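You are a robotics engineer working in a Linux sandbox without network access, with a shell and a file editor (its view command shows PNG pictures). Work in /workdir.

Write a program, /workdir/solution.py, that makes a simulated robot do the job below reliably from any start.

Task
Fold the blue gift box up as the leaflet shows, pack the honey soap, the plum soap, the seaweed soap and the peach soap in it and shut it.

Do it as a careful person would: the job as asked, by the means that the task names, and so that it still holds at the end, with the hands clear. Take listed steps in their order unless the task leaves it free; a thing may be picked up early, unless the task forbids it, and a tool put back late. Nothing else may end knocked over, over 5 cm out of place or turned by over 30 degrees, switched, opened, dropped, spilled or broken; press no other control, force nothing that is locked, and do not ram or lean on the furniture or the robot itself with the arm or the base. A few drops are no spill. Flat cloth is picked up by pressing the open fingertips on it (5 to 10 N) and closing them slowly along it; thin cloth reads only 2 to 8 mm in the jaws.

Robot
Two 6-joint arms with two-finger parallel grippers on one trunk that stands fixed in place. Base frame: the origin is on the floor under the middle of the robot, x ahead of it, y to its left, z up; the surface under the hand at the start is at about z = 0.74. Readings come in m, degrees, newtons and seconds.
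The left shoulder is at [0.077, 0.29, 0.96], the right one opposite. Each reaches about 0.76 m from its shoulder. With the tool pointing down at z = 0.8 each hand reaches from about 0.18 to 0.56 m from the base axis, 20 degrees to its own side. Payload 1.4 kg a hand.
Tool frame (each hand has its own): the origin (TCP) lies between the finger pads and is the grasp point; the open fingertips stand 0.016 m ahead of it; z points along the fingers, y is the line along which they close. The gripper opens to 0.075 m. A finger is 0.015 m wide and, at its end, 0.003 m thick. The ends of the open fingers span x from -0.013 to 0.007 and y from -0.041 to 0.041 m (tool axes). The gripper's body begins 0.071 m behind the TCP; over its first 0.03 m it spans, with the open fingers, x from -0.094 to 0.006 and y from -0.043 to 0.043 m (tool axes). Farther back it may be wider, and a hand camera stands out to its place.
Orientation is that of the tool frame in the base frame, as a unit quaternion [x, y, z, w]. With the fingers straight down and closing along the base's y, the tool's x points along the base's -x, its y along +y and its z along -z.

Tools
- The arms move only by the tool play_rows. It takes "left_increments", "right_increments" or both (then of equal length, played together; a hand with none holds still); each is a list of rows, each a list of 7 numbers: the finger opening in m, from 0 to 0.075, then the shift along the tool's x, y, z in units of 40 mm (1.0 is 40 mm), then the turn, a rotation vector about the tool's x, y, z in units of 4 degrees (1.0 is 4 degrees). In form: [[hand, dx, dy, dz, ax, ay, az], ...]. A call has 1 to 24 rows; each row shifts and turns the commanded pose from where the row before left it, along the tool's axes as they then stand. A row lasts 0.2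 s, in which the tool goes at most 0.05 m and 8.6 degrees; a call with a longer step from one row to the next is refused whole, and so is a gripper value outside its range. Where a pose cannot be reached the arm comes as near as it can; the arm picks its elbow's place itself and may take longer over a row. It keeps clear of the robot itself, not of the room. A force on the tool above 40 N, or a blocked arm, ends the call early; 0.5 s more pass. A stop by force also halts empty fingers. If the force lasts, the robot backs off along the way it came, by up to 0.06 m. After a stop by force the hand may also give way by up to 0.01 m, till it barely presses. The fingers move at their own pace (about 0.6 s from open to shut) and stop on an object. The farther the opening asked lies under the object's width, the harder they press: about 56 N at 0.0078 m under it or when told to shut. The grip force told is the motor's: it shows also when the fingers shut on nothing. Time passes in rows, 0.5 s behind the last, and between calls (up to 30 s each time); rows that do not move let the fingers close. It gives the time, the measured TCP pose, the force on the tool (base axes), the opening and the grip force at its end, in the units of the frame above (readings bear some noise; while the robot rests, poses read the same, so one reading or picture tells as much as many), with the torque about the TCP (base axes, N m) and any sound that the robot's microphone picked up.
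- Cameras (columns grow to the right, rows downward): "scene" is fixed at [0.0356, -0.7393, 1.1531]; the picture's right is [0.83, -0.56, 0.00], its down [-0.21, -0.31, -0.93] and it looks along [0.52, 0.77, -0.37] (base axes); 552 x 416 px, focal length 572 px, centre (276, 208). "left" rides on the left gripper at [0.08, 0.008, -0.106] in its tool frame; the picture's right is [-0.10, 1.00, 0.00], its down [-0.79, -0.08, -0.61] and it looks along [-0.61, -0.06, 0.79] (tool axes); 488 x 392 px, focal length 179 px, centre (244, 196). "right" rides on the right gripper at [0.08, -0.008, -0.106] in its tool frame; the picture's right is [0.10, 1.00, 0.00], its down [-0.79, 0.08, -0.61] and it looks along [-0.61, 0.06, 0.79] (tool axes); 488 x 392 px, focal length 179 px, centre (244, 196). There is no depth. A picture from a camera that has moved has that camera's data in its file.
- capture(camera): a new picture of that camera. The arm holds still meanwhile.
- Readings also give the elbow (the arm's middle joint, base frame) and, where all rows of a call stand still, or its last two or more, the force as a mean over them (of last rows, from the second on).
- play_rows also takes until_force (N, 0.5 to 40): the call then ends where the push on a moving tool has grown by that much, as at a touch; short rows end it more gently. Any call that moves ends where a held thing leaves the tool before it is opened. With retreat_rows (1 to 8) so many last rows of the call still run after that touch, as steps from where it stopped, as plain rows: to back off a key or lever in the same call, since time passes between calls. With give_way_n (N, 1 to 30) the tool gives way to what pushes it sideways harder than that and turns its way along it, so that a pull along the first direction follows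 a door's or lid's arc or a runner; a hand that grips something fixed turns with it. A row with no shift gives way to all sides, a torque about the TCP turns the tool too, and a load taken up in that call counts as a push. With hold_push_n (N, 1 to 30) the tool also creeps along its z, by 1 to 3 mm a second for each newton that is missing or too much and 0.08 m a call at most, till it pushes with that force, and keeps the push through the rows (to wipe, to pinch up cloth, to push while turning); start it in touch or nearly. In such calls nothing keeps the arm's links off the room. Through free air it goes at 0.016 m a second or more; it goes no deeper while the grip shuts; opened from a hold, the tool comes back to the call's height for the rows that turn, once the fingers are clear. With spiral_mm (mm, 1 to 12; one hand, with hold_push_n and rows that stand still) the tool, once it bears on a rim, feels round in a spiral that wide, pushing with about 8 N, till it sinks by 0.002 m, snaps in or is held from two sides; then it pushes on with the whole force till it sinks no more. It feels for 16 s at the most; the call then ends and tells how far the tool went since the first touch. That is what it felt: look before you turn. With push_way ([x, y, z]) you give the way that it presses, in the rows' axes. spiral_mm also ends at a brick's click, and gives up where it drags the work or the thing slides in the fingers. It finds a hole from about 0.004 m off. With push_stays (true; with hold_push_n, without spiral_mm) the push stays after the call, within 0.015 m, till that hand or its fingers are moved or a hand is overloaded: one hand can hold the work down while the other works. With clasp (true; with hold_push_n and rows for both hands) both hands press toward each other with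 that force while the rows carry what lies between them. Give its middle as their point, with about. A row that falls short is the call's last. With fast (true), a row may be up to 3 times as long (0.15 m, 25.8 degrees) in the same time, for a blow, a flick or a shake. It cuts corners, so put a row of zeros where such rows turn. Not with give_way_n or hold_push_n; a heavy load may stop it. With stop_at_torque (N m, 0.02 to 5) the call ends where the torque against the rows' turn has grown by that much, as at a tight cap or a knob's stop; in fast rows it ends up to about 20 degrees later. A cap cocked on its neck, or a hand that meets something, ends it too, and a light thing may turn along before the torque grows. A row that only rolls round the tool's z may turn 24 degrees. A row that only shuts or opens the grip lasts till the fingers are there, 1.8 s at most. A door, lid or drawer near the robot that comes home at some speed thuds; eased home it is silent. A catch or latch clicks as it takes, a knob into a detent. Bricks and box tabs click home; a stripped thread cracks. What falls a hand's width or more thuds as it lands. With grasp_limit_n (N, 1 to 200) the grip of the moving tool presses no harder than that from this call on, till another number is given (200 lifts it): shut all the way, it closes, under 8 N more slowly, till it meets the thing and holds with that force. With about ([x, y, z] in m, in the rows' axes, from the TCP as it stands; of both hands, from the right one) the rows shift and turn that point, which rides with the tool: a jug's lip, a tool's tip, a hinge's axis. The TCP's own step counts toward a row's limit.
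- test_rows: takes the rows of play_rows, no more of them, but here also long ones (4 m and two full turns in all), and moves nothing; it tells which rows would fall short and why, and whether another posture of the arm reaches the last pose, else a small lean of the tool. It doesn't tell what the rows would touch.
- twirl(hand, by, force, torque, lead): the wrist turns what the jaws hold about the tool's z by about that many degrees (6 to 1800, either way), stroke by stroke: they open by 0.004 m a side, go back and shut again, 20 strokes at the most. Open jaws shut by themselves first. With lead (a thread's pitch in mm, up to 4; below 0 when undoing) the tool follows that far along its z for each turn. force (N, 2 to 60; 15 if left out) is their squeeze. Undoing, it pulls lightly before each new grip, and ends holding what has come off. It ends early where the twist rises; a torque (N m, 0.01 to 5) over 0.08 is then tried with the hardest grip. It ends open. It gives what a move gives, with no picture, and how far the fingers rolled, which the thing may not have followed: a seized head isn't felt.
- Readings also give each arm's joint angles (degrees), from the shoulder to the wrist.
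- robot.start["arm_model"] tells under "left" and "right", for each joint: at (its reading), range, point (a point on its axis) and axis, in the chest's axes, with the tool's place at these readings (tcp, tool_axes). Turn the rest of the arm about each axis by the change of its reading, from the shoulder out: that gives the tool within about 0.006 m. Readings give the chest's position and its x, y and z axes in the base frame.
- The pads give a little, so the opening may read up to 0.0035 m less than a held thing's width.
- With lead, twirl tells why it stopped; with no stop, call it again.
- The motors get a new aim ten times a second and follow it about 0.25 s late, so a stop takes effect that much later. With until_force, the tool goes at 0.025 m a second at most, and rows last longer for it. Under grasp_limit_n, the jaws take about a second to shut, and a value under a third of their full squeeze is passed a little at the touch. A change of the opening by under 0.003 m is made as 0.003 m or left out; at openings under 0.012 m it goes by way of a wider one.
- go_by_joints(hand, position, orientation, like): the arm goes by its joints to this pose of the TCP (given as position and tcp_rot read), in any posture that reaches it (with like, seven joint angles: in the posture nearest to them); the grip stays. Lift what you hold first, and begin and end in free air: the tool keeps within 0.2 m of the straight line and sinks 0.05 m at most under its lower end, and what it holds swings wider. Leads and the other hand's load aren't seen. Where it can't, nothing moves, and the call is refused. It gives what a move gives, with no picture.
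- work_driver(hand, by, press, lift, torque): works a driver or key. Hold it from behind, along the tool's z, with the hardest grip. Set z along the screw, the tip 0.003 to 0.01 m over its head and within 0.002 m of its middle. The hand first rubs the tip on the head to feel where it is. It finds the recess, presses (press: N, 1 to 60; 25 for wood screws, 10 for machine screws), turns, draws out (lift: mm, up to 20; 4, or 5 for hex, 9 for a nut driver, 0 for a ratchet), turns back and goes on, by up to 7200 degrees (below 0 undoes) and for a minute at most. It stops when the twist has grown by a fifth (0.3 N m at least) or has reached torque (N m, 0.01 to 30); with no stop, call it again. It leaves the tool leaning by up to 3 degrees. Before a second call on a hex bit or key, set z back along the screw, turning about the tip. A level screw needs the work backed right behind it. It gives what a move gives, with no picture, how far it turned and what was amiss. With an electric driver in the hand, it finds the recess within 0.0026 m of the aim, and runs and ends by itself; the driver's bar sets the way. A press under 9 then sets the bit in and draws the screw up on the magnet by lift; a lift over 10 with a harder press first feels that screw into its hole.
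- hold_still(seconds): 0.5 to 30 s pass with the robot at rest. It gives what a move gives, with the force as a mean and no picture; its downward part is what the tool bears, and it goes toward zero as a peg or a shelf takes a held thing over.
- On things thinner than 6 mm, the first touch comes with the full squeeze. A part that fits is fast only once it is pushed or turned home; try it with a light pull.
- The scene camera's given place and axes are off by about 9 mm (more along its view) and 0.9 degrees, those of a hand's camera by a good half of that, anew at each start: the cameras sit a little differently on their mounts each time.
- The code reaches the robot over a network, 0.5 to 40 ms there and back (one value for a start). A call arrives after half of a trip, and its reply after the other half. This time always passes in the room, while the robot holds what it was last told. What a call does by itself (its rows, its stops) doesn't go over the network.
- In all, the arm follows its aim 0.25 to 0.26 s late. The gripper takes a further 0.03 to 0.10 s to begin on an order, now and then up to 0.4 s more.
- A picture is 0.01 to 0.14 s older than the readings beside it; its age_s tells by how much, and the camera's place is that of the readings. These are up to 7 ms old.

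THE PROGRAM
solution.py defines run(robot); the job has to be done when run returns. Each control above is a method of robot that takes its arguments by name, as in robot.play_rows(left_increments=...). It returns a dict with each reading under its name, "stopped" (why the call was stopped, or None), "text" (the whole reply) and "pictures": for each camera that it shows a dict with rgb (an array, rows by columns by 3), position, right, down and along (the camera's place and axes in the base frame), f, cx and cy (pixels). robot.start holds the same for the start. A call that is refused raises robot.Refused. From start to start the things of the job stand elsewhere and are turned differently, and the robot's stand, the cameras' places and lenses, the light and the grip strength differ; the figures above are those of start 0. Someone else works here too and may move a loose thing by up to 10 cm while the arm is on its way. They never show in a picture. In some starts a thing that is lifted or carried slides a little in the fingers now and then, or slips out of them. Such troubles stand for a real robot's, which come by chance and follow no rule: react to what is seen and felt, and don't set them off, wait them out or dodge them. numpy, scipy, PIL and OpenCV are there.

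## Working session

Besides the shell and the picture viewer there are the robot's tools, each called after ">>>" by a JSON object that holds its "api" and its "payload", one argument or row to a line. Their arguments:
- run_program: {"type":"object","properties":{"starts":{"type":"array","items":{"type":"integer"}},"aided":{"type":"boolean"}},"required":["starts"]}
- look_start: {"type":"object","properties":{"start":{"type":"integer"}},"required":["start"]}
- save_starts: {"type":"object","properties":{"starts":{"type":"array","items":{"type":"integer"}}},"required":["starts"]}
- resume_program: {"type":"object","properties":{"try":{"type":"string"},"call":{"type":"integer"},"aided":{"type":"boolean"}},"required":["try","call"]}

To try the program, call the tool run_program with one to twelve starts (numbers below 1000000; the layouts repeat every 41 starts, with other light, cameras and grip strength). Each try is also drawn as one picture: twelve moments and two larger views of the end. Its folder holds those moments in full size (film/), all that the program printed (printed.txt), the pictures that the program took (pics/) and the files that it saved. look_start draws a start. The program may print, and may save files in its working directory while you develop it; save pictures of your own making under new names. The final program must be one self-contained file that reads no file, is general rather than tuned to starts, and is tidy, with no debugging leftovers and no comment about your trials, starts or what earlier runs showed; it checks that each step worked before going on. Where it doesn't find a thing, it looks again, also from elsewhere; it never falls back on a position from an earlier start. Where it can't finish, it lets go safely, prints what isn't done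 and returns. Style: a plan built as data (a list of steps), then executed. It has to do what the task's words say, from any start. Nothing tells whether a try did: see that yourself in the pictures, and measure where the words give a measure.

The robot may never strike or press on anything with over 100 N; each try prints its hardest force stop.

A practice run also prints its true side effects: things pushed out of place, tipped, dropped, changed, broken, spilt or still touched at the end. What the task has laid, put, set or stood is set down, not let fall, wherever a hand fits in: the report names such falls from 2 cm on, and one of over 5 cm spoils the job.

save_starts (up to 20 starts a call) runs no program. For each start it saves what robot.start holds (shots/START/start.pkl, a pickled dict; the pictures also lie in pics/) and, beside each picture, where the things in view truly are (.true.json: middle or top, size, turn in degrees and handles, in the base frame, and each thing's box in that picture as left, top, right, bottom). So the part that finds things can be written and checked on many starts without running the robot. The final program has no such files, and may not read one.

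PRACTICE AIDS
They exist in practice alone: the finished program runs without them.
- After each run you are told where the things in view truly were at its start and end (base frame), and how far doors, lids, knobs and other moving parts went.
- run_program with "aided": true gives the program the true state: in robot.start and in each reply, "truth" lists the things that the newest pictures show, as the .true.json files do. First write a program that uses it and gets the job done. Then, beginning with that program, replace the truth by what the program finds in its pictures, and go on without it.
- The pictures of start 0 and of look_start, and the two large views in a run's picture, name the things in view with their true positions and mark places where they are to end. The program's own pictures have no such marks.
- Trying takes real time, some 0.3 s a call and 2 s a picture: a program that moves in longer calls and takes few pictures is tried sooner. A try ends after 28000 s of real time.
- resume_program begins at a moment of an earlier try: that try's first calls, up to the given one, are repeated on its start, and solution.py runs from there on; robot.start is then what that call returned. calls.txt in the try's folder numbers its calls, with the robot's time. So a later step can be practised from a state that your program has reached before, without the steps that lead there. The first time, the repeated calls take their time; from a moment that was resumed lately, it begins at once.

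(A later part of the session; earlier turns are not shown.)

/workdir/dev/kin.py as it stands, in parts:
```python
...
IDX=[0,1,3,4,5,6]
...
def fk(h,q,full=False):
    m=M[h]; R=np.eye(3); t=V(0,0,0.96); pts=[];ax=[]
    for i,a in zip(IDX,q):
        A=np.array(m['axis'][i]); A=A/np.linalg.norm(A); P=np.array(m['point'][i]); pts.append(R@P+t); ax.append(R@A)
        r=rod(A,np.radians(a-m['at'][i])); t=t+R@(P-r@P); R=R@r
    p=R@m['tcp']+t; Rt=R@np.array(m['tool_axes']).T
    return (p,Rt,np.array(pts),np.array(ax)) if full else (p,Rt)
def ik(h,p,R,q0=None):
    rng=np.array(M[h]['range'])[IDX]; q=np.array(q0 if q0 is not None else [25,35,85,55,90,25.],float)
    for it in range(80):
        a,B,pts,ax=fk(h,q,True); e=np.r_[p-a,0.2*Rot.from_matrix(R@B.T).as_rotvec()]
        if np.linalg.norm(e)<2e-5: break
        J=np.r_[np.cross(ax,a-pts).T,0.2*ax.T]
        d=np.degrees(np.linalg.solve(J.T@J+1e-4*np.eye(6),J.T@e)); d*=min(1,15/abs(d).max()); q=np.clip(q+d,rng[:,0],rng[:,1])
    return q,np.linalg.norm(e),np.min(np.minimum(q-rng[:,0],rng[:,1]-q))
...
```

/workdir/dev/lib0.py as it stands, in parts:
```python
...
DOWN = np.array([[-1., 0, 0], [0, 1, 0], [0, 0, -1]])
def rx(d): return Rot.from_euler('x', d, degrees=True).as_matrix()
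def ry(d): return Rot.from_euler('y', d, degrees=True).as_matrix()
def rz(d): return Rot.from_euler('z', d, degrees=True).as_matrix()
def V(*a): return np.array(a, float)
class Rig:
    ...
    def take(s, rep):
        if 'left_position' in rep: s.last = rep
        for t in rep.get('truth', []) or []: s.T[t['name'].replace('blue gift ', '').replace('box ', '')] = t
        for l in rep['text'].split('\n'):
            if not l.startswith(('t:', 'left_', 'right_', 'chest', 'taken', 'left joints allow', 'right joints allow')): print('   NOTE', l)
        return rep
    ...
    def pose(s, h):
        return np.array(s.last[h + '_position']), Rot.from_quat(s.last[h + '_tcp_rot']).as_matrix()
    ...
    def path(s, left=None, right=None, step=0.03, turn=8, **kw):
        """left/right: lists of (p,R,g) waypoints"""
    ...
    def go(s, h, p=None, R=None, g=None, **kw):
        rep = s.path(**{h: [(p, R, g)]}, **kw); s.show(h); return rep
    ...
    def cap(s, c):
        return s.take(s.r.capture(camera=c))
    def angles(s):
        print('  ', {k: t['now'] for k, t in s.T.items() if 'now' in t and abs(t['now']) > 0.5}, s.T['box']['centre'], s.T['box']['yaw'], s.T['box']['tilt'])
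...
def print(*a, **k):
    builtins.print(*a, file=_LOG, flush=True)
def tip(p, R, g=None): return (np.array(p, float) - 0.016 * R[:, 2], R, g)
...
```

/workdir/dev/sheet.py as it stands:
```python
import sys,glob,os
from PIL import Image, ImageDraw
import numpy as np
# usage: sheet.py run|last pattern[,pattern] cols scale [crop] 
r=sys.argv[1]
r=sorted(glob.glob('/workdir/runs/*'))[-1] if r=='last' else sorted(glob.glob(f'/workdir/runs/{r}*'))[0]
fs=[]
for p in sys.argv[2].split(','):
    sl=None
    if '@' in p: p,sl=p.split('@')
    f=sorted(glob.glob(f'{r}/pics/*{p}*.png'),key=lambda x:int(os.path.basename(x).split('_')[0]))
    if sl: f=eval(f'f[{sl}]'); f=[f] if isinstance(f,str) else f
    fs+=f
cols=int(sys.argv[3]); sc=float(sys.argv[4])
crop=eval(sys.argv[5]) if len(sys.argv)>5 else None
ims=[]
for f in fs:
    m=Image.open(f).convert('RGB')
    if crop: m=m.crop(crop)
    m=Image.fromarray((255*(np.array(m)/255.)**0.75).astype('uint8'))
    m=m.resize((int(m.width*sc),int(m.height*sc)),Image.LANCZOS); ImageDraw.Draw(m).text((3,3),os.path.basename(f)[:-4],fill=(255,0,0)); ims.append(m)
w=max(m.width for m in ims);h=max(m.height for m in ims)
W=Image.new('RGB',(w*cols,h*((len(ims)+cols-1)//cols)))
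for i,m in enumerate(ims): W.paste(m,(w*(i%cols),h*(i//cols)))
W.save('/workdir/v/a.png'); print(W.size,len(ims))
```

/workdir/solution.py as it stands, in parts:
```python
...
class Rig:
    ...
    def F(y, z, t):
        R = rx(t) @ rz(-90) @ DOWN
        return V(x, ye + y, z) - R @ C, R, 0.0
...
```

View /workdir/v/a.png

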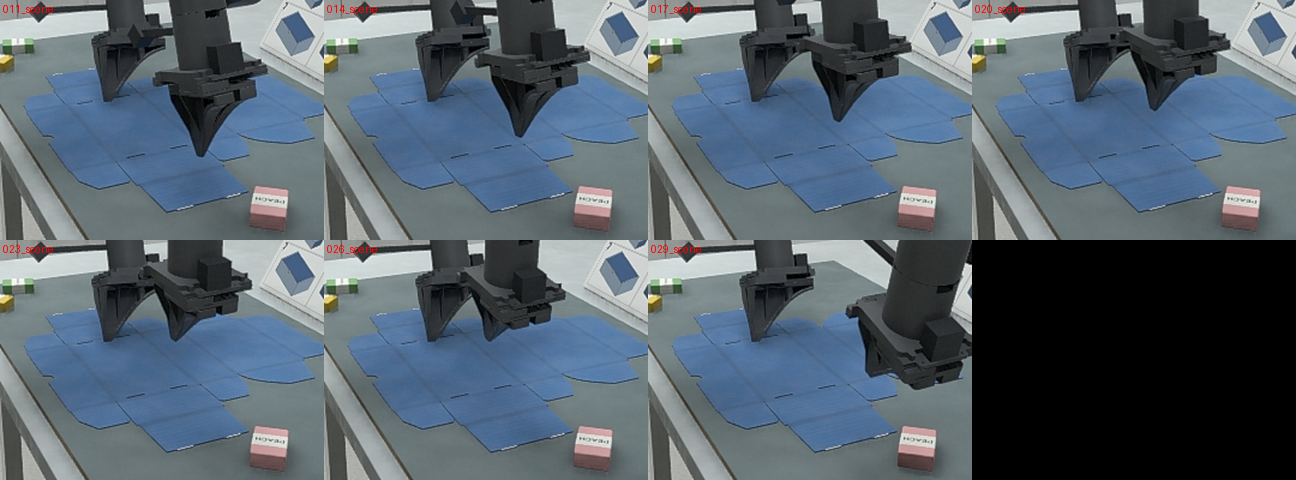

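```bash
cd /workdir
cat > dev/e1.py <<'E'
def run(robot):
    g = Rig(robot)
    RL = rx(-25) @ DOWN; RR = rx(20) @ DOWN
    def both(x, z, **k):
        g.path(left=[tip((x, 0.115, z), RL, 0.0)], right=[tip((x, -0.03, z), RR, 0.0)], **k)
    both(0.48, 0.765); both(0.48, 0.739, step=0.005)
    both(0.385, 0.739, step=0.01); both(0.415, 0.739, step=0.01); both(0.415, 0.79, step=0.01)
    g.cap('scene'); g.cap('left'); g.angles()
    bx, by = g.T['box']['centre'][:2]; xh = bx - 0.056; y = by - 0.04
    RL = rx(-30) @ rz(-90) @ DOWN
    g.path(right=[(V(0.33, -0.12, 0.85), rz(45) @ DOWN, 0)], left=[tip((bx + 0.035, y + 0.02, 0.80), RL), tip((bx + 0.035, y + 0.02, 0.765), RL)])
    g.go('left', *tip((bx + 0.035, y + 0.02, 0.722), RL), step=0.005)
    def P(x, z, t=22): return tip((x, y, z), rx(15) @ ry(-t) @ rz(90) @ DOWN)
    g.path(right=[P(xh - 0.075, 0.80), P(xh - 0.075, 0.76)]); g.path(right=[P(xh - 0.075, 0.742)], step=0.005)
    g.path(right=[P(xh - 0.035, 0.744)], step=0.01)
    def rep(s):
        g.cap('scene'); p, R = g.pose('right'); q = p + 0.016 * R[:, 2]
        print(s, 'tip', np.round((q - V(xh, y, 0.749)) * 1000), 'err', np.round((p - g.p['right']) * 1000), g.T['front wall']['now'], g.T['box']['centre'], g.T['box']['yaw'], g.T['box']['tilt'], g.last['right_ft_force'])
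    rep('pre')
    g.path(right=[P(xh - 0.03, 0.765)], step=0.01); rep('a')
    g.path(right=[P(xh - 0.015, 0.778)], step=0.01); rep('b')
    for x in (0.0, 0.015, 0.03, 0.05):
        g.path(right=[P(xh + x, 0.782)], step=0.01); rep('push %.3f' % x)
        g.path(right=[P(xh - 0.05, 0.765)], step=0.01); rep('rel')
    g.path(right=[P(xh - 0.08, 0.765)], step=0.01); rep('rel')
    g.take(robot.hold_still(seconds=20)); rep('wait')
E
cat dev/lib0.py dev/e1.py > solution.py
```

```text
(no output)
```

>>> {"api": "run_program", "payload": {
  "starts": [1],
  "aided": true
}}

```text
start 1: the program ran to its end; ended at 61 s after 37 calls; force stops 0; side effects: gift box is still touched; picture: runs/016_start1/film.png
truly, at the start (base frame, m): blue gift box middle [0.444, 0.04, 0.75], turned -90.0 degrees; honey soap middle [0.33, 0.335, 0.758], turned -41.0 degrees; blue gift box inside top [0.448, 0.04, 0.751], turned -90.0 degrees; plum soap middle [0.526, -0.326, 0.758], turned 73.0 degrees; seaweed soap middle [0.388, 0.405, 0.758], turned 166.0 degrees; peach soap middle [0.44, -0.282, 0.758], turned 54.0 degrees; blue gift box left front ear middle [0.36, 0.158, 0.75], turned to -0.0 degrees (shut 90.0, open 0.0); blue gift box left wall top middle [0.444, 0.198, 0.75], turned to -0.0 degrees (shut 90.0, open 0.0); blue gift box left inner wall middle [0.444, 0.23, 0.75], turned to -0.0 degrees (shut 90.0, open 0.0); blue gift box left outer wall middle [0.444, 0.166, 0.75], turned to 0.0 degrees (shut 90.0, open 0.0); blue gift box front wall middle [0.358, 0.04, 0.75], turned to 0.0 degrees (shut 90.0, open 0.0); blue gift box right front ear middle [0.36, -0.078, 0.75], turned to -0.0 degrees (shut 90.0, open 0.0); blue gift box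 left back ear middle [0.528, 0.158, 0.75], turned to 0.0 degrees (shut 90.0, open 0.0); blue gift box right outer wall middle [0.444, -0.086, 0.75], turned to 0.0 degrees (shut 90.0, open 0.0); blue gift box back wall middle [0.53, 0.04, 0.75], turned to -0.0 degrees (shut 90.0, open 0.0); blue gift box right wall top middle [0.444, -0.118, 0.75], turned to -0.0 degrees (shut 90.0, open 0.0)
truly, at the end (base frame, m): blue gift box middle [0.42, 0.029, 0.75], turned -87.0 degrees; honey soap middle [0.33, 0.335, 0.758], turned -41.0 degrees; blue gift box inside top [0.424, 0.03, 0.751], turned -87.0 degrees; plum soap middle [0.526, -0.326, 0.758], turned 73.0 degrees; seaweed soap middle [0.388, 0.405, 0.758], turned 166.0 degrees; peach soap middle [0.44, -0.282, 0.758], turned 54.0 degrees; blue gift box back wall middle [0.506, 0.033, 0.75], turned to 0.0 degrees (shut 90.0, open 0.0); gift box work board middle [0.528, 0.04, 0.744], turned -90.0 degrees; blue gift box front wall middle [0.335, 0.025, 0.75], turned to -0.0 degrees (shut 90.0, open 0.0); blue gift box right front ear middle [0.342, -0.093, 0.75], turned to 0.1 degrees (shut 90.0, open 0.0); blue gift box left back ear middle [0.499, 0.151, 0.75], turned to 0.1 degrees (shut 90.0, open 0.0); blue gift box right back ear middle [0.51, -0.085, 0.75], turned to 0.0 degrees (shut 90.0, open 0.0); blue gift box left outer wall middle [0.414, 0.155, 0.75], turned to 0.0 degrees (shut 90.0, open 0.0); blue gift box right outer wall middle [0.426, -0.097, 0.75], turned to 0.0 degrees (shut 90.0, open 0.0); blue gift box lid middle [0.591, 0.037, 0.75], turned to -0.0 degrees (shut 90.0, open 0.0); blue gift box left wall top middle [0.413, 0.187, 0.75], turned to -0.0 degrees (shut 90.0, open 0.0)
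truly, parts that move: blue gift box left front ear turns from 90 (shut) to 0 (open) degrees: -0 at the start, -0 to 0.1 on the way, 0.1 at the end; blue gift box left wall top turns from 90 (shut) to 0 (open) degrees: -0 at the start, -0 to -0 on the way, -0 at the end; blue gift box left inner wall turns from 90 (shut) to 0 (open) degrees: -0 at the start, -0 to -0 on the way, -0 at the end; blue gift box left outer wall turns from 90 (shut) to 0 (open) degrees: 0 at the start, 0 to 0 on the way, 0 at the end; blue gift box front wall turns from 90 (shut) to 0 (open) degrees: 0 at the start, 0 to 11.4 on the way, -0 at the end; blue gift box right front ear turns from 90 (shut) to 0 (open) degrees: -0 at the start, -0 to 0.1 on the way, 0.1 at the end; blue gift box left back ear turns from 90 (shut) to 0 (open) degrees: 0 at the start, 0 to 0.1 on the way, 0.1 at the end; blue gift box right outer wall turns from 90 (shut) to 0 (open) degrees: 0 at the start, 0 to 0.1 on the way, 0 at the end
```

```bash
cd /workdir; d=$(ls -d runs/* | tail -1); cut -c1-200 $d/log.txt; python3 dev/sheet.py last scene@2: 5 1.1 "(70,130,340,340)"
```

```text
   {} [0.399, 0.04, 0.75] -89.0 0
 t16.1 left cmd [0.434  0.028  0.7359] err mm [ 1.4  0.7 36.2] rot [-0.5  0.   0.7] F [-2.3, 4.1, 16.8] g 0.0 q [30.9, 44.6, 0.0, 92.7, 25.6, 64.4, -54.4]
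pre tip [-55.  -2. -10.] err [-19.  -2.  -4.] 0.1 [0.403, 0.038, 0.75] -89.0 0 [-6.2, -1.9, 2.6]
a tip [-50.  -5.   3.] err [-19.  -5. -12.] 11.4 [0.407, 0.036, 0.75] -89.0 0 [-2.1, 0.1, -3.0]
b tip [-27.  -9.  18.] err [-12.  -9. -10.] -0.0 [0.42, 0.03, 0.75] -87.0 0 [0.4, -0.4, -1.7]
push 0.000 tip [-1. -1. 31.] err [-1. -1. -2.] -0.0 [0.42, 0.03, 0.75] -87.0 0 [-1.6, -1.9, 0.9]
rel tip [-50.  -2.  16.] err [ 0. -2. -0.] -0.0 [0.42, 0.03, 0.75] -87.0 0 [1.2, 1.2, 0.0]
push 0.015 tip [14.  1. 34.] err [-1.  1.  1.] -0.0 [0.42, 0.03, 0.75] -87.0 0 [-2.4, -0.2, 0.6]
rel tip [-48.  -1.  14.] err [ 2. -0. -2.] -0.0 [0.42, 0.029, 0.75] -87.0 0 [2.0, 2.3, 0.0]
   NOTE right hand out of reach, approached as far as the arm can: row 9 (row 9: the arm would meet the other arm; short by 0.007 m and 0.0 degrees)
STOPPED None
push 0.030 tip [23.  0. 33.] err [0. 0. 0.] -0.0 [0.42, 0.029, 0.75] -87.0 0 [-0.8, -1.7, 0.3]
rel tip [-49.  -2.  15.] err [ 1. -2. -1.] -0.0 [0.42, 0.029, 0.75] -87.0 0 [-0.8, -3.5, 1.8]
   NOTE right hand out of reach, approached as far as the arm can: row 9 (row 9: the arm would meet the other arm; short by 0.009 m and 0.0 degrees)
STOPPED None
push 0.050 tip [23.  0. 30.] err [0. 0. 0.] -0.0 [0.42, 0.029, 0.75] -87.0 0 [-1.5, -0.8, 1.0]
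rel tip [-50.  -0.  12.] err [-0.  0. -4.] -0.0 [0.42, 0.029, 0.75] -87.0 0 [3.2, 4.3, -1.7]
rel tip [-80.  -3.  11.] err [-0. -3. -5.] -0.0 [0.42, 0.029, 0.75] -87.0 0 [1.3, 2.0, -0.2]
wait tip [-81.  -2.  11.] err [-1. -2. -5.] -0.0 [0.42, 0.029, 0.75] -87.0 0 [0.8, 1.4, 0.1]
(1485, 693) 13
```

View /workdir/v/a.png

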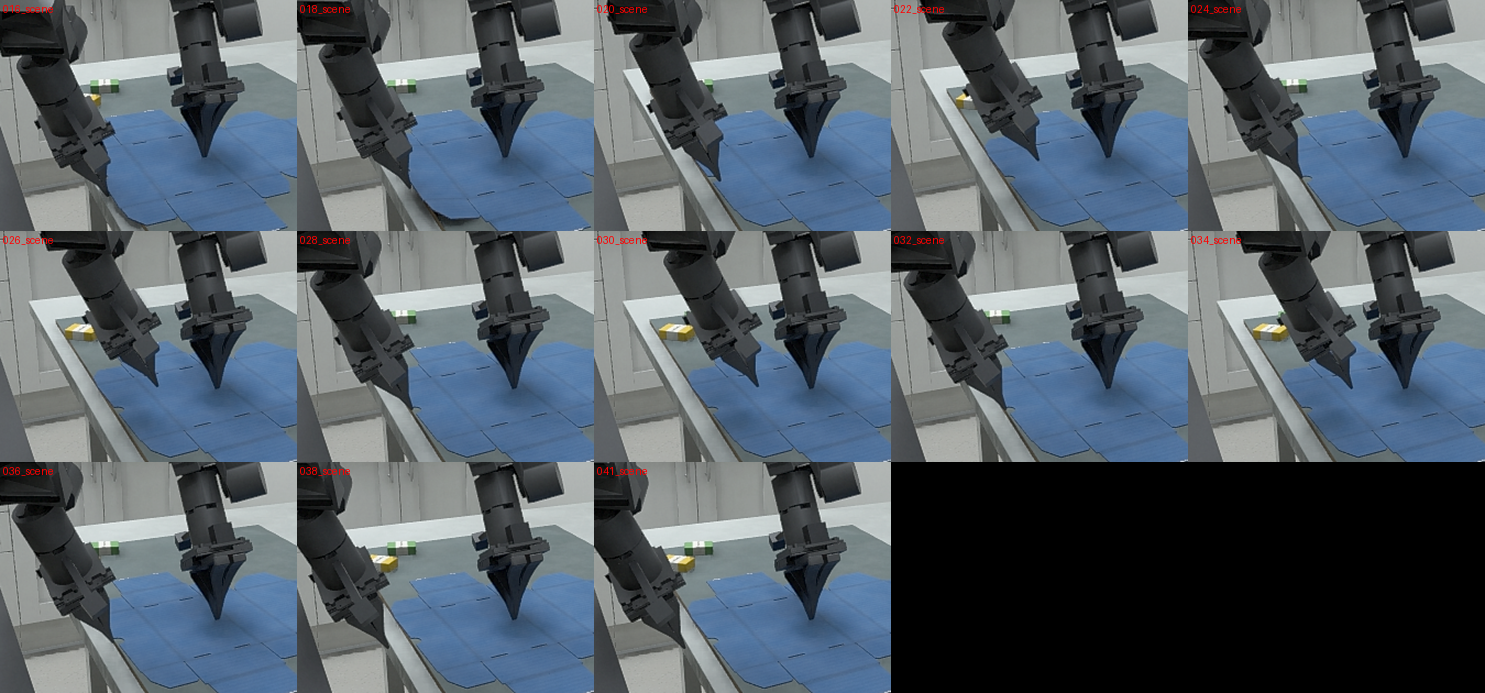

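```bash
cd /workdir
python3 - <<'E'
import re,sys
sys.path.insert(0,'dev')
from kin import *
D=[]
def load(run,Rs):
    for l in open(f'runs/{run}_start1/log.txt'):
        m=re.match(r' t(\S+) (left|right) cmd \[(.*?)\] err mm \[(.*?)\] rot \[(.*?)\] F \[(.*?)\] g \S+ q \[(.*?)\]',l)
        if not m: continue
        h=m[2]; f=lambda s:np.array([float(x) for x in s.replace(',',' ').split()])
        e=f(m[4])/1000; w=np.radians(f(m[5])); F=f(m[6]); q=f(m[7])[IDX]
        if np.linalg.norm(e)<0.009 or np.linalg.norm(e)>0.06 or (run=='006') or float(m[1])>Rs: continue
        p,R,pts,ax=fk(h,q,True)
        qc,_,_=ik(h,p-e,Rot.from_rotvec(-w).as_matrix()@R,q)
        J=np.cross(ax,p+0.016*R[:,2]-pts)
        D.append((np.radians(q-qc),J@F,J))
load('004',99);load('005',6);load('007',10);load('008',10);load('016',99)
dq=np.array([d[0] for d in D]);tau=np.array([d[1] for d in D])
for j in range(6): print(j,(tau[:,j]@dq[:,j])/(dq[:,j]@dq[:,j]), np.corrcoef(tau[:,j],dq[:,j])[0,1], np.degrees(abs(dq[:,j]).max()))
for K in ([80,80,80,10,10,10],[80,80,80,20,10,10],[80,80,80,40,10,10]):
  r=[np.linalg.lstsq(d[2],np.array(K)*d[0],rcond=None) for d in D]; print(K,np.mean([np.sqrt(x[1][0]) for x in r]))
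print(len(D)); print(np.array([np.r_[np.degrees(d[0]),d[1]] for d in D[-8:]]).round(2))
E
```

```text
0 69.30387678949957 0.9434006978276387 1.4811281268407512
1 68.42573947498974 0.9013140597150443 4.8304420159775106
2 79.4876906311014 0.8400512281692509 3.123709910306275
3 19.693228517452567 0.8338419649396247 4.955215242981801
4 13.048001494097347 0.9201179327804525 3.3804558122355672
5 4.347551923689281 0.5065384499904451 1.03716643789258
[80, 80, 80, 10, 10, 10] 0.49408132112195885
[80, 80, 80, 20, 10, 10] 0.45713964513177313
[80, 80, 80, 40, 10, 10] 0.7148028934141304
22
[[-0.97 -1.38 -1.35 -3.54  0.81 -0.28 -0.85 -1.83 -1.88 -0.82  0.1   0.06]
 [ 0.01 -2.25  0.05  0.03 -0.65  0.74  0.12 -1.74  0.17  0.91 -0.49  0.05]
 [-0.12 -1.61 -0.3   0.61 -1.47  0.37  0.38 -1.54  0.39  0.98 -0.55  0.02]
 [-0.06 -3.04 -0.5   1.74 -1.09  0.51 -0.19 -2.97 -0.34  1.05 -0.63  0.07]
 [-1.25 -0.78  0.5   1.76  3.31 -1.04 -1.58 -0.61  0.71  1.03  0.61 -0.2 ]
 [-1.21  0.19  0.93  0.47  3.38 -0.9  -1.69  0.19  0.34  0.23  0.75 -0.19]
 [-1.25  0.56  0.75  1.05  3.34 -1.04 -1.38  0.21  0.29  0.17  0.62 -0.15]
 [-0.3  -4.83 -0.62  4.96 -0.29  0.56 -0.9  -6.67 -2.78  0.18 -0.38  0.1 ]]
```

```bash
cd /workdir
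cat > dev/lib1.py <<'E'
import math, builtins, pickle
import numpy as np
from scipy.spatial.transform import Rotation as Rot
np.set_printoptions(precision=4, suppress=True, linewidth=200)
_LOG = open('log.txt', 'w')
def print(*a, **k): builtins.print(*a, file=_LOG, flush=True)
DOWN = np.diag([-1., 1, -1])
def V(*a): return np.array(a, float)
def rot(axis, deg):
    a = np.asarray(axis, float); a = a / np.linalg.norm(a); t = math.radians(deg)
    K = np.array([[0, -a[2], a[1]], [a[2], 0, -a[0]], [-a[1], a[0], 0]])
    return np.eye(3) + math.sin(t) * K + (1 - math.cos(t)) * K @ K
def rx(d): return rot((1, 0, 0), d)
def ry(d): return rot((0, 1, 0), d)
def rz(d): return rot((0, 0, 1), d)
def rvec(R): return Rot.from_matrix(R).as_rotvec()
TIP = V(0.002, 0, 0.016); CORNER = V(0.007, 0, 0.016)
STIFF = V(80, 80, 80, 11, 10, 10)
JOINTS = [0, 1, 3, 4, 5, 6]
class Arm:
    def __init__(s, m, chest):
        s.at = np.array(m['at'])[JOINTS]; s.range = np.array(m['range'])[JOINTS]
        s.point = np.array(m['point'])[JOINTS] + chest
        s.axis = np.array(m['axis'])[JOINTS]; s.axis /= np.linalg.norm(s.axis, axis=1)[:, None]
        s.tcp = np.array(m['tcp']) + chest; s.axes = Rot.from_matrix(np.array(m['tool_axes']).T).as_matrix()
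    def fk(s, q):
        R = np.eye(3); t = np.zeros(3); pts = []; ax = []
        for P, A, a in zip(s.point, s.axis, q - s.at):
            pts.append(R @ P + t); ax.append(R @ A); r = rot(A, a); t = t + R @ (P - r @ P); R = R @ r
        return R @ s.tcp + t, R @ s.axes, np.array(pts), np.array(ax)
    def ik(s, p, R, q):
        for _ in range(60):
            a, B, pts, ax = s.fk(q); e = np.r_[p - a, 0.2 * rvec(R @ B.T)]
            if np.linalg.norm(e) < 5e-5: break
            J = np.r_[np.cross(ax, a - pts).T, 0.2 * ax.T]
            d = np.degrees(np.linalg.solve(J.T @ J + 1e-4 * np.eye(6), J.T @ e))
            q = np.clip(q + d * min(1, 15 / abs(d).max()), s.range[:, 0], s.range[:, 1])
        return q, np.linalg.norm(e)
class W:
    """Point `at` of the tool goes to p with orientation R, pushing with force F."""
    def __init__(s, p, R, g=0.0, at=TIP, F=(0, 0, 0)):
        s.p = np.array(p, float); s.R = R; s.g = g; s.at = np.array(at, float); s.F = np.array(F, float)
    def but(s, d=(0, 0, 0), **k):
        a = dict(p=s.p + d, R=s.R, g=s.g, at=s.at, F=s.F); a.update(k); return W(**a)
class Short(Exception): pass
class Rig:
    def __init__(s, robot):
        s.r = robot; s.T = {}; s.take(robot.start)
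        model = robot.start.get('arm_model') or MODEL
        s.arm = {h: Arm(model[h], V(0, 0, 0.96)) for h in ('left', 'right')}
        s.cmd = {}; s.way = {}; s.q = {}
        for h in s.arm: s.sync(h)
    def take(s, rep):
        if 'left_position' in rep: s.last = rep
        for t in rep.get('truth', []) or []: s.T[t['name'].replace('blue gift ', '').replace('box ', '')] = t
        for l in rep['text'].split('\n'):
            if not l.startswith(('t:', 'left_', 'right_', 'chest', 'taken', 'left joints allow', 'right joints allow')): print('   NOTE', l[:170])
        return rep
    def pose(s, h): return np.array(s.last[h + '_position']), Rot.from_quat(s.last[h + '_tcp_rot']).as_matrix()
    def joints(s, h): return np.array(s.last[h + '_joint angles'])[JOINTS]
    def point(s, h, at=None):
        p, R = s.pose(h); return p + R @ (s.way[h].at if at is None else at)
    def sync(s, h):
        p, R = s.cmd[h] = s.pose(h); s.q[h] = s.joints(h)
        s.way[h] = W(p + R @ TIP, R, s.way[h].g if h in s.way else min(0.075, round(s.last[h + '_grip_width'] + 0.0002, 3)))
    def aim(s, h, w):
        p = w.p - w.R @ w.at; arm = s.arm[h]
        q, err = arm.ik(p, w.R, s.q[h]); s.q[h] = q
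        if err > 1e-3: raise Short('%s cannot reach %s q %s' % (h, w.p, q.round()))
        if not w.F.any(): return p, w.R
        a, A, pts, ax = arm.fk(q)
        b, B, _, _ = arm.fk(q + np.degrees(np.cross(ax, w.p - pts) @ w.F / STIFF))
        return p + b - a, B @ A.T @ w.R
    def force(s, h):
        """Push of the tool, from how far its joints trail their aim."""
        q = s.joints(h); arm = s.arm[h]; a, A, pts, ax = arm.fk(q); p, R = s.pose(h); c, C = s.cmd[h]
        qc, _ = arm.ik(a + c - p, C @ R.T @ A, q)
        wt = V(1, 1, 1, 4, 4, 4)
        return np.linalg.lstsq(np.cross(ax, a + A @ s.way[h].at - pts) * wt[:, None], wt * STIFF * np.radians(qc - q), rcond=None)[0]
    def move(s, left=None, right=None, step=0.03, turn=8, newton=3.0, **kw):
        ways = {h: (w if isinstance(w, list) else [w]) for h, w in (('left', left), ('right', right)) if w}
        rows = {h: [] for h in ways}
        for k in range(max(map(len, ways.values()))):
            seg = {h: (s.way[h], w[min(k, len(w) - 1)]) for h, w in ways.items()}
            n = 1
            for a, b in seg.values():
                ap = a.p + a.R @ (b.at - a.at)
                n = max(n, np.linalg.norm(b.p - ap) / step, np.degrees(np.linalg.norm(rvec(a.R.T @ b.R))) / turn, np.linalg.norm(b.F - a.F) / newton)
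            n = math.ceil(n - 1e-6)
            for i in range(1, n + 1):
                f = i / n; aims = {}
                for h, (a, b) in seg.items():
                    ap = a.p + a.R @ (b.at - a.at)
                    aims[h] = s.aim(h, W(ap + f * (b.p - ap), a.R @ Rot.from_rotvec(f * rvec(a.R.T @ b.R)).as_matrix(), b.g, b.at, a.F + f * (b.F - a.F)))
                m = math.ceil(max(max(np.linalg.norm(p - s.cmd[h][0]) / 0.048, np.degrees(np.linalg.norm(rvec(s.cmd[h][1].T @ R))) / 8.4, 1) for h, (p, R) in aims.items()))
                for h, (p, R) in aims.items():
                    p0, R0 = s.cmd[h]; w = rvec(R0.T @ R) / m
                    for j in range(m):
                        rows[h].append([float(seg[h][1].g), *(R0.T @ (p - p0) / m / 0.04), *(np.degrees(w) / 4)]); R0 = R0 @ Rot.from_rotvec(w).as_matrix()
                    s.cmd[h] = p, R
            for h, (a, b) in seg.items(): s.way[h] = b
        for i in range(0, len(next(iter(rows.values()))), 24):
            rep = s.take(s.r.play_rows(**{h + '_increments': r[i:i + 24] for h, r in rows.items()}, **kw))
            if rep['stopped'] or 'out of reach' in rep['text']:
                for h in ways: s.sync(h)
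                raise Short(rep['stopped'] or 'short')
        return rep
    def show(s, h, tag=''):
        w = s.way[h]
        print(' t%.0f' % s.last['t'], tag, h, 'p', w.p.round(3), 'err', ((s.point(h) - w.p) * 1000).round(), 'rot', np.degrees(rvec(s.pose(h)[1] @ w.R.T)).round(1), 'F', s.force(h).round(1))
    def cap(s, *cams):
        for c in cams: rep = s.take(s.r.capture(camera=c))
        return rep['pictures'][c]
    def angles(s, tag=''):
        short = lambda k: ''.join(w[0] for w in k.split())
        print('  ', tag, ' '.join('%s=%.0f' % (short(k), t['now']) for k, t in sorted(s.T.items()) if 'now' in t and abs(t['now']) > 1), s.T['box']['centre'], s.T['box']['yaw'], s.T['box']['tilt'])
def run(robot):
    g = Rig(robot)
    try: experiment(g)
    except Short as e: print('SHORT', e); g.cap('scene')
E
python3 - <<'E'
import pickle
m=pickle.load(open('shots/0/start.pkl','rb'))['arm_model']
open('dev/lib1.py','a').write('MODEL = %r\n'%m)
E
cat > dev/e1.py <<'E'
def experiment(g):
    RL = rx(-20) @ DOWN; RR = rx(20) @ DOWN
    def both(x, z, F=(0, 0, 0), **k):
        g.move(left=W((x, 0.115, z), RL, F=F), right=W((x, -0.03, z), RR, F=F), **k)
    both(0.47, 0.765); both(0.47, 0.749, step=0.005); both(0.47, 0.749, (0, 0, -5)); g.show('left'); g.show('right'); g.cap('right')
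    both(0.395, 0.749, (-2.5, 0, -5), step=0.01); g.show('left'); g.show('right'); g.cap('right'); g.angles()
    both(0.395, 0.749, (0, 0, -3)); g.show('left'); g.show('right'); both(0.395, 0.79, step=0.01)
    g.cap('scene', 'left'); g.angles()
    bx, by = g.T['box']['centre'][:2]; xh = bx - 0.056; y = by - 0.04
    H = W((bx + 0.02, y + 0.06, 0.749), rx(-35) @ rz(-90) @ DOWN)
    g.move(right=W((0.33, -0.12, 0.85), rz(45) @ DOWN), left=[H.but((0, 0, 0.05)), H.but((0, 0, 0.015))])
    g.move(left=[H, H.but(F=(0, 0, -15))], step=0.005); g.show('left')
    def P(x, z, t=25): return W((x, y, z), rx(20) @ ry(-t) @ rz(90) @ DOWN, 0.075, V(0.002, 0.0375, 0.016))
    g.move(right=[P(xh - 0.08, 0.80), P(xh - 0.08, 0.76)]); g.move(right=P(xh - 0.08, 0.735), step=0.005)
    g.move(right=P(xh - 0.04, 0.738), step=0.01)
    def rep(s):
        g.cap('scene'); g.show('right', s); g.angles()
    rep('pre')
    for x, z in ((-0.035, 0.755), (-0.03, 0.77), (-0.015, 0.78)):
        g.move(right=P(xh + x, z), step=0.01); rep('up')
    for x in (0.0, 0.02, 0.04):
        g.move(right=P(xh + x, 0.782), step=0.01); rep('push %.3f' % x)
        g.move(right=P(xh - 0.05, 0.76), step=0.01); rep('rel')
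    g.move(right=P(xh - 0.075, 0.755), step=0.01); rep('rel')
    g.take(g.r.hold_still(seconds=20)); rep('wait')
E
cat dev/lib1.py dev/e1.py > solution.py
```

```text
(no output)
```

>>> {"api": "run_program", "payload": {
  "starts": [1],
  "aided": true
}}

```text
start 1: the program ran to its end; ended at 58 s after 38 calls; force stops 0; side effects: gift box is still touched; picture: runs/017_start1/film.png
truly, at the start (base frame, m): blue gift box middle [0.444, 0.04, 0.75], turned -90.0 degrees; honey soap middle [0.33, 0.335, 0.758], turned -41.0 degrees; blue gift box inside top [0.448, 0.04, 0.751], turned -90.0 degrees; plum soap middle [0.526, -0.326, 0.758], turned 73.0 degrees; seaweed soap middle [0.388, 0.405, 0.758], turned 166.0 degrees; peach soap middle [0.44, -0.282, 0.758], turned 54.0 degrees; blue gift box left front ear middle [0.36, 0.158, 0.75], turned to -0.0 degrees (shut 90.0, open 0.0); blue gift box left wall top middle [0.444, 0.198, 0.75], turned to -0.0 degrees (shut 90.0, open 0.0); blue gift box left inner wall middle [0.444, 0.23, 0.75], turned to -0.0 degrees (shut 90.0, open 0.0); blue gift box left outer wall middle [0.444, 0.166, 0.75], turned to 0.0 degrees (shut 90.0, open 0.0); blue gift box front wall middle [0.358, 0.04, 0.75], turned to 0.0 degrees (shut 90.0, open 0.0); blue gift box right front ear middle [0.36, -0.078, 0.75], turned to -0.0 degrees (shut 90.0, open 0.0); blue gift box left back ear middle [0.528, 0.158, 0.75], turned to 0.0 degrees (shut 90.0, open 0.0); blue gift box right outer wall middle [0.444, -0.086, 0.75], turned to 0.0 degrees (shut 90.0, open 0.0); blue gift box back wall middle [0.53, 0.04, 0.75], turned to -0.0 degrees (shut 90.0, open 0.0); blue gift box right wall top middle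 [0.444, -0.118, 0.75], turned to -0.0 degrees (shut 90.0, open 0.0)
truly, at the end (base frame, m): blue gift box middle [0.404, 0.038, 0.75], turned -85.0 degrees; honey soap middle [0.33, 0.335, 0.758], turned -41.0 degrees; blue gift box inside top [0.408, 0.039, 0.751], turned -85.0 degrees; plum soap middle [0.526, -0.326, 0.758], turned 73.0 degrees; seaweed soap middle [0.388, 0.405, 0.758], turned 166.0 degrees; peach soap middle [0.44, -0.282, 0.758], turned 54.0 degrees; blue gift box front wall middle [0.319, 0.03, 0.754], turned to 6.8 degrees (shut 90.0, open 0.0); blue gift box back wall middle [0.49, 0.046, 0.75], turned to 0.0 degrees (shut 90.0, open 0.0); blue gift box left outer wall middle [0.392, 0.164, 0.75], turned to 0.0 degrees (shut 90.0, open 0.0); blue gift box right front ear middle [0.331, -0.087, 0.753], turned to 0.0 degrees (shut 90.0, open 0.0); blue gift box left back ear middle [0.477, 0.164, 0.75], turned to 0.1 degrees (shut 90.0, open 0.0); gift box work board middle [0.528, 0.04, 0.744], turned -90.0 degrees; blue gift box left wall top middle [0.389, 0.196, 0.75], turned to 0.0 degrees (shut 90.0, open 0.0); blue gift box left front ear middle [0.309, 0.148, 0.753], turned to 0.0 degrees (shut 90.0, open 0.0); blue gift box right outer wall middle [0.416, -0.087, 0.75], turned to 0.0 degrees (shut 90.0, open 0.0); blue gift box left inner wall middle [0.386, 0.227, 0.75], turned to -0.0 degrees (shut 90.0, open 0.0)
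truly, parts that move: blue gift box left front ear turns from 90 (shut) to 0 (open) degrees: -0 at the start, -0 to -0 on the way, 0 at the end; blue gift box left wall top turns from 90 (shut) to 0 (open) degrees: -0 at the start, -0 to -0 on the way, 0 at the end; blue gift box left inner wall turns from 90 (shut) to 0 (open) degrees: -0 at the start, -0 to -0 on the way, -0 at the end; blue gift box left outer wall turns from 90 (shut) to 0 (open) degrees: 0 at the start, 0 to 0 on the way, 0 at the end; blue gift box front wall turns from 90 (shut) to 0 (open) degrees: 0 at the start, 0 to 23.2 on the way, 6.8 at the end; blue gift box right front ear turns from 90 (shut) to 0 (open) degrees: -0 at the start, -0 to -0 on the way, 0 at the end; blue gift box left back ear turns from 90 (shut) to 0 (open) degrees: 0 at the start, 0 to 0.1 on the way, 0.1 at the end; blue gift box right outer wall turns from 90 (shut) to 0 (open) degrees: 0 at the start, 0 to 0 on the way, 0 at the end
```

```bash
cd /workdir; d=$(ls -d runs/* | tail -1); cut -c1-200 $d/log.txt; python3 dev/sheet.py last scene@2: 6 0.9 "(70,130,340,340)"
```

```text
 t5  left p [0.47  0.115 0.749] err [1. 1. 4.] rot [ 0.3 -0.5  0.1] F [-0.  -0.7 -6.5]
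 t5  right p [ 0.47  -0.03   0.749] err [2. 0. 4.] rot [ 0.  -0.5 -0.1] F [-0.1  0.4 -6. ]
 t7  left p [0.395 0.115 0.749] err [12.  2.  5.] rot [-0.2 -2.3  0.4] F [-3.5 -1.2 -7.1]
 t7  right p [ 0.395 -0.03   0.749] err [15. -0.  4.] rot [ 0.6 -2.9 -0.3] F [-4.   0.8 -6.1]
     [0.396, 0.04, 0.75] -90.0 0
 t8  left p [0.395 0.115 0.749] err [13.  2.  5.] rot [-0.  -2.4  0.4] F [-1.1 -1.4 -5.5]
 t8  right p [ 0.395 -0.03   0.749] err [15. -0.  4.] rot [ 0.6 -2.9 -0.7] F [-1.7  0.6 -4. ]
     [0.393, 0.04, 0.75] -90.0 0
 t15  left p [0.413 0.06  0.749] err [2. 2. 7.] rot [0.7 0.2 0.9] F [  1.   -2.4 -19.4]
 t21 pre right p [0.297 0.    0.738] err [-18.  -0.  -1.] rot [-0.1  3.5  1.1] F [ 4.4  0.9 -4.6]
     [0.393, 0.04, 0.75] -90.0 0
 t22 up right p [0.302 0.    0.755] err [-22.  -3. -14.] rot [-0.7  4.7  1.5] F [ 2.1 -1.8  5.3]
     [0.393, 0.04, 0.75] -90.0 0
 t23 up right p [0.307 0.    0.77 ] err [-24.  -3. -13.] rot [-0.8  4.7  1.5] F [ 2.7 -1.6  4.1]
    fw=15 [0.393, 0.04, 0.75] -90.0 0
 t24 up right p [0.322 0.    0.78 ] err [-31.  -9. -17.] rot [-2.4  6.1  1.6] F [ 3.8 -0.4  3.2]
    fw=21 [0.398, 0.039, 0.75] -87.0 0
 t25 push 0.000 right p [0.337 0.    0.782] err [-38. -15. -17.] rot [-3.3  7.4  1.7] F [5.2 0.8 0.6]
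    fw=23 [0.404, 0.038, 0.75] -85.0 0
 t27 rel right p [0.287 0.    0.76 ] err [ 2.  1. -2.] rot [-0.3  0.4  0.1] F [-0.8 -0.6  2.4]
    fw=7 [0.404, 0.038, 0.75] -85.0 0
 t29 push 0.020 right p [0.357 0.    0.782] err [1. 0. 1.] rot [ 0.3 -0.2 -0.3] F [-0.2 -0.  -0.1]
    fw=7 [0.404, 0.038, 0.75] -85.0 0
 t31 rel right p [0.287 0.    0.76 ] err [ 1. -2. -2.] rot [-0.3  0.3  0.2] F [-0.6 -0.4  1.8]
    fw=7 [0.404, 0.038, 0.75] -85.0 0
 t34 push 0.040 right p [0.377 0.    0.782] err [-11.  -1.  -0.] rot [-0.6  1.   0.8] F [ 2.2  0.7 -2.7]
    fw=7 [0.404, 0.038, 0.75] -85.0 0
 t36 rel right p [0.287 0.    0.76 ] err [ 1. -1. -2.] rot [-0.1  0.3  0. ] F [-0.8 -0.6  2.3]
    fw=7 [0.404, 0.038, 0.75] -85.0 0
 t37 rel right p [0.262 0.    0.755] err [ 1. -2. -4.] rot [-0.3  0.3  0.1] F [-1.1 -0.8  3.4]
    fw=7 [0.404, 0.038, 0.75] -85.0 0
 t58 wait right p [0.262 0.    0.755] err [ 1. -2. -4.] rot [-0.5  0.3  0.1] F [-1.2 -0.8  3.6]
    fw=7 [0.404, 0.038, 0.75] -85.0 0
(1458, 378) 12
```

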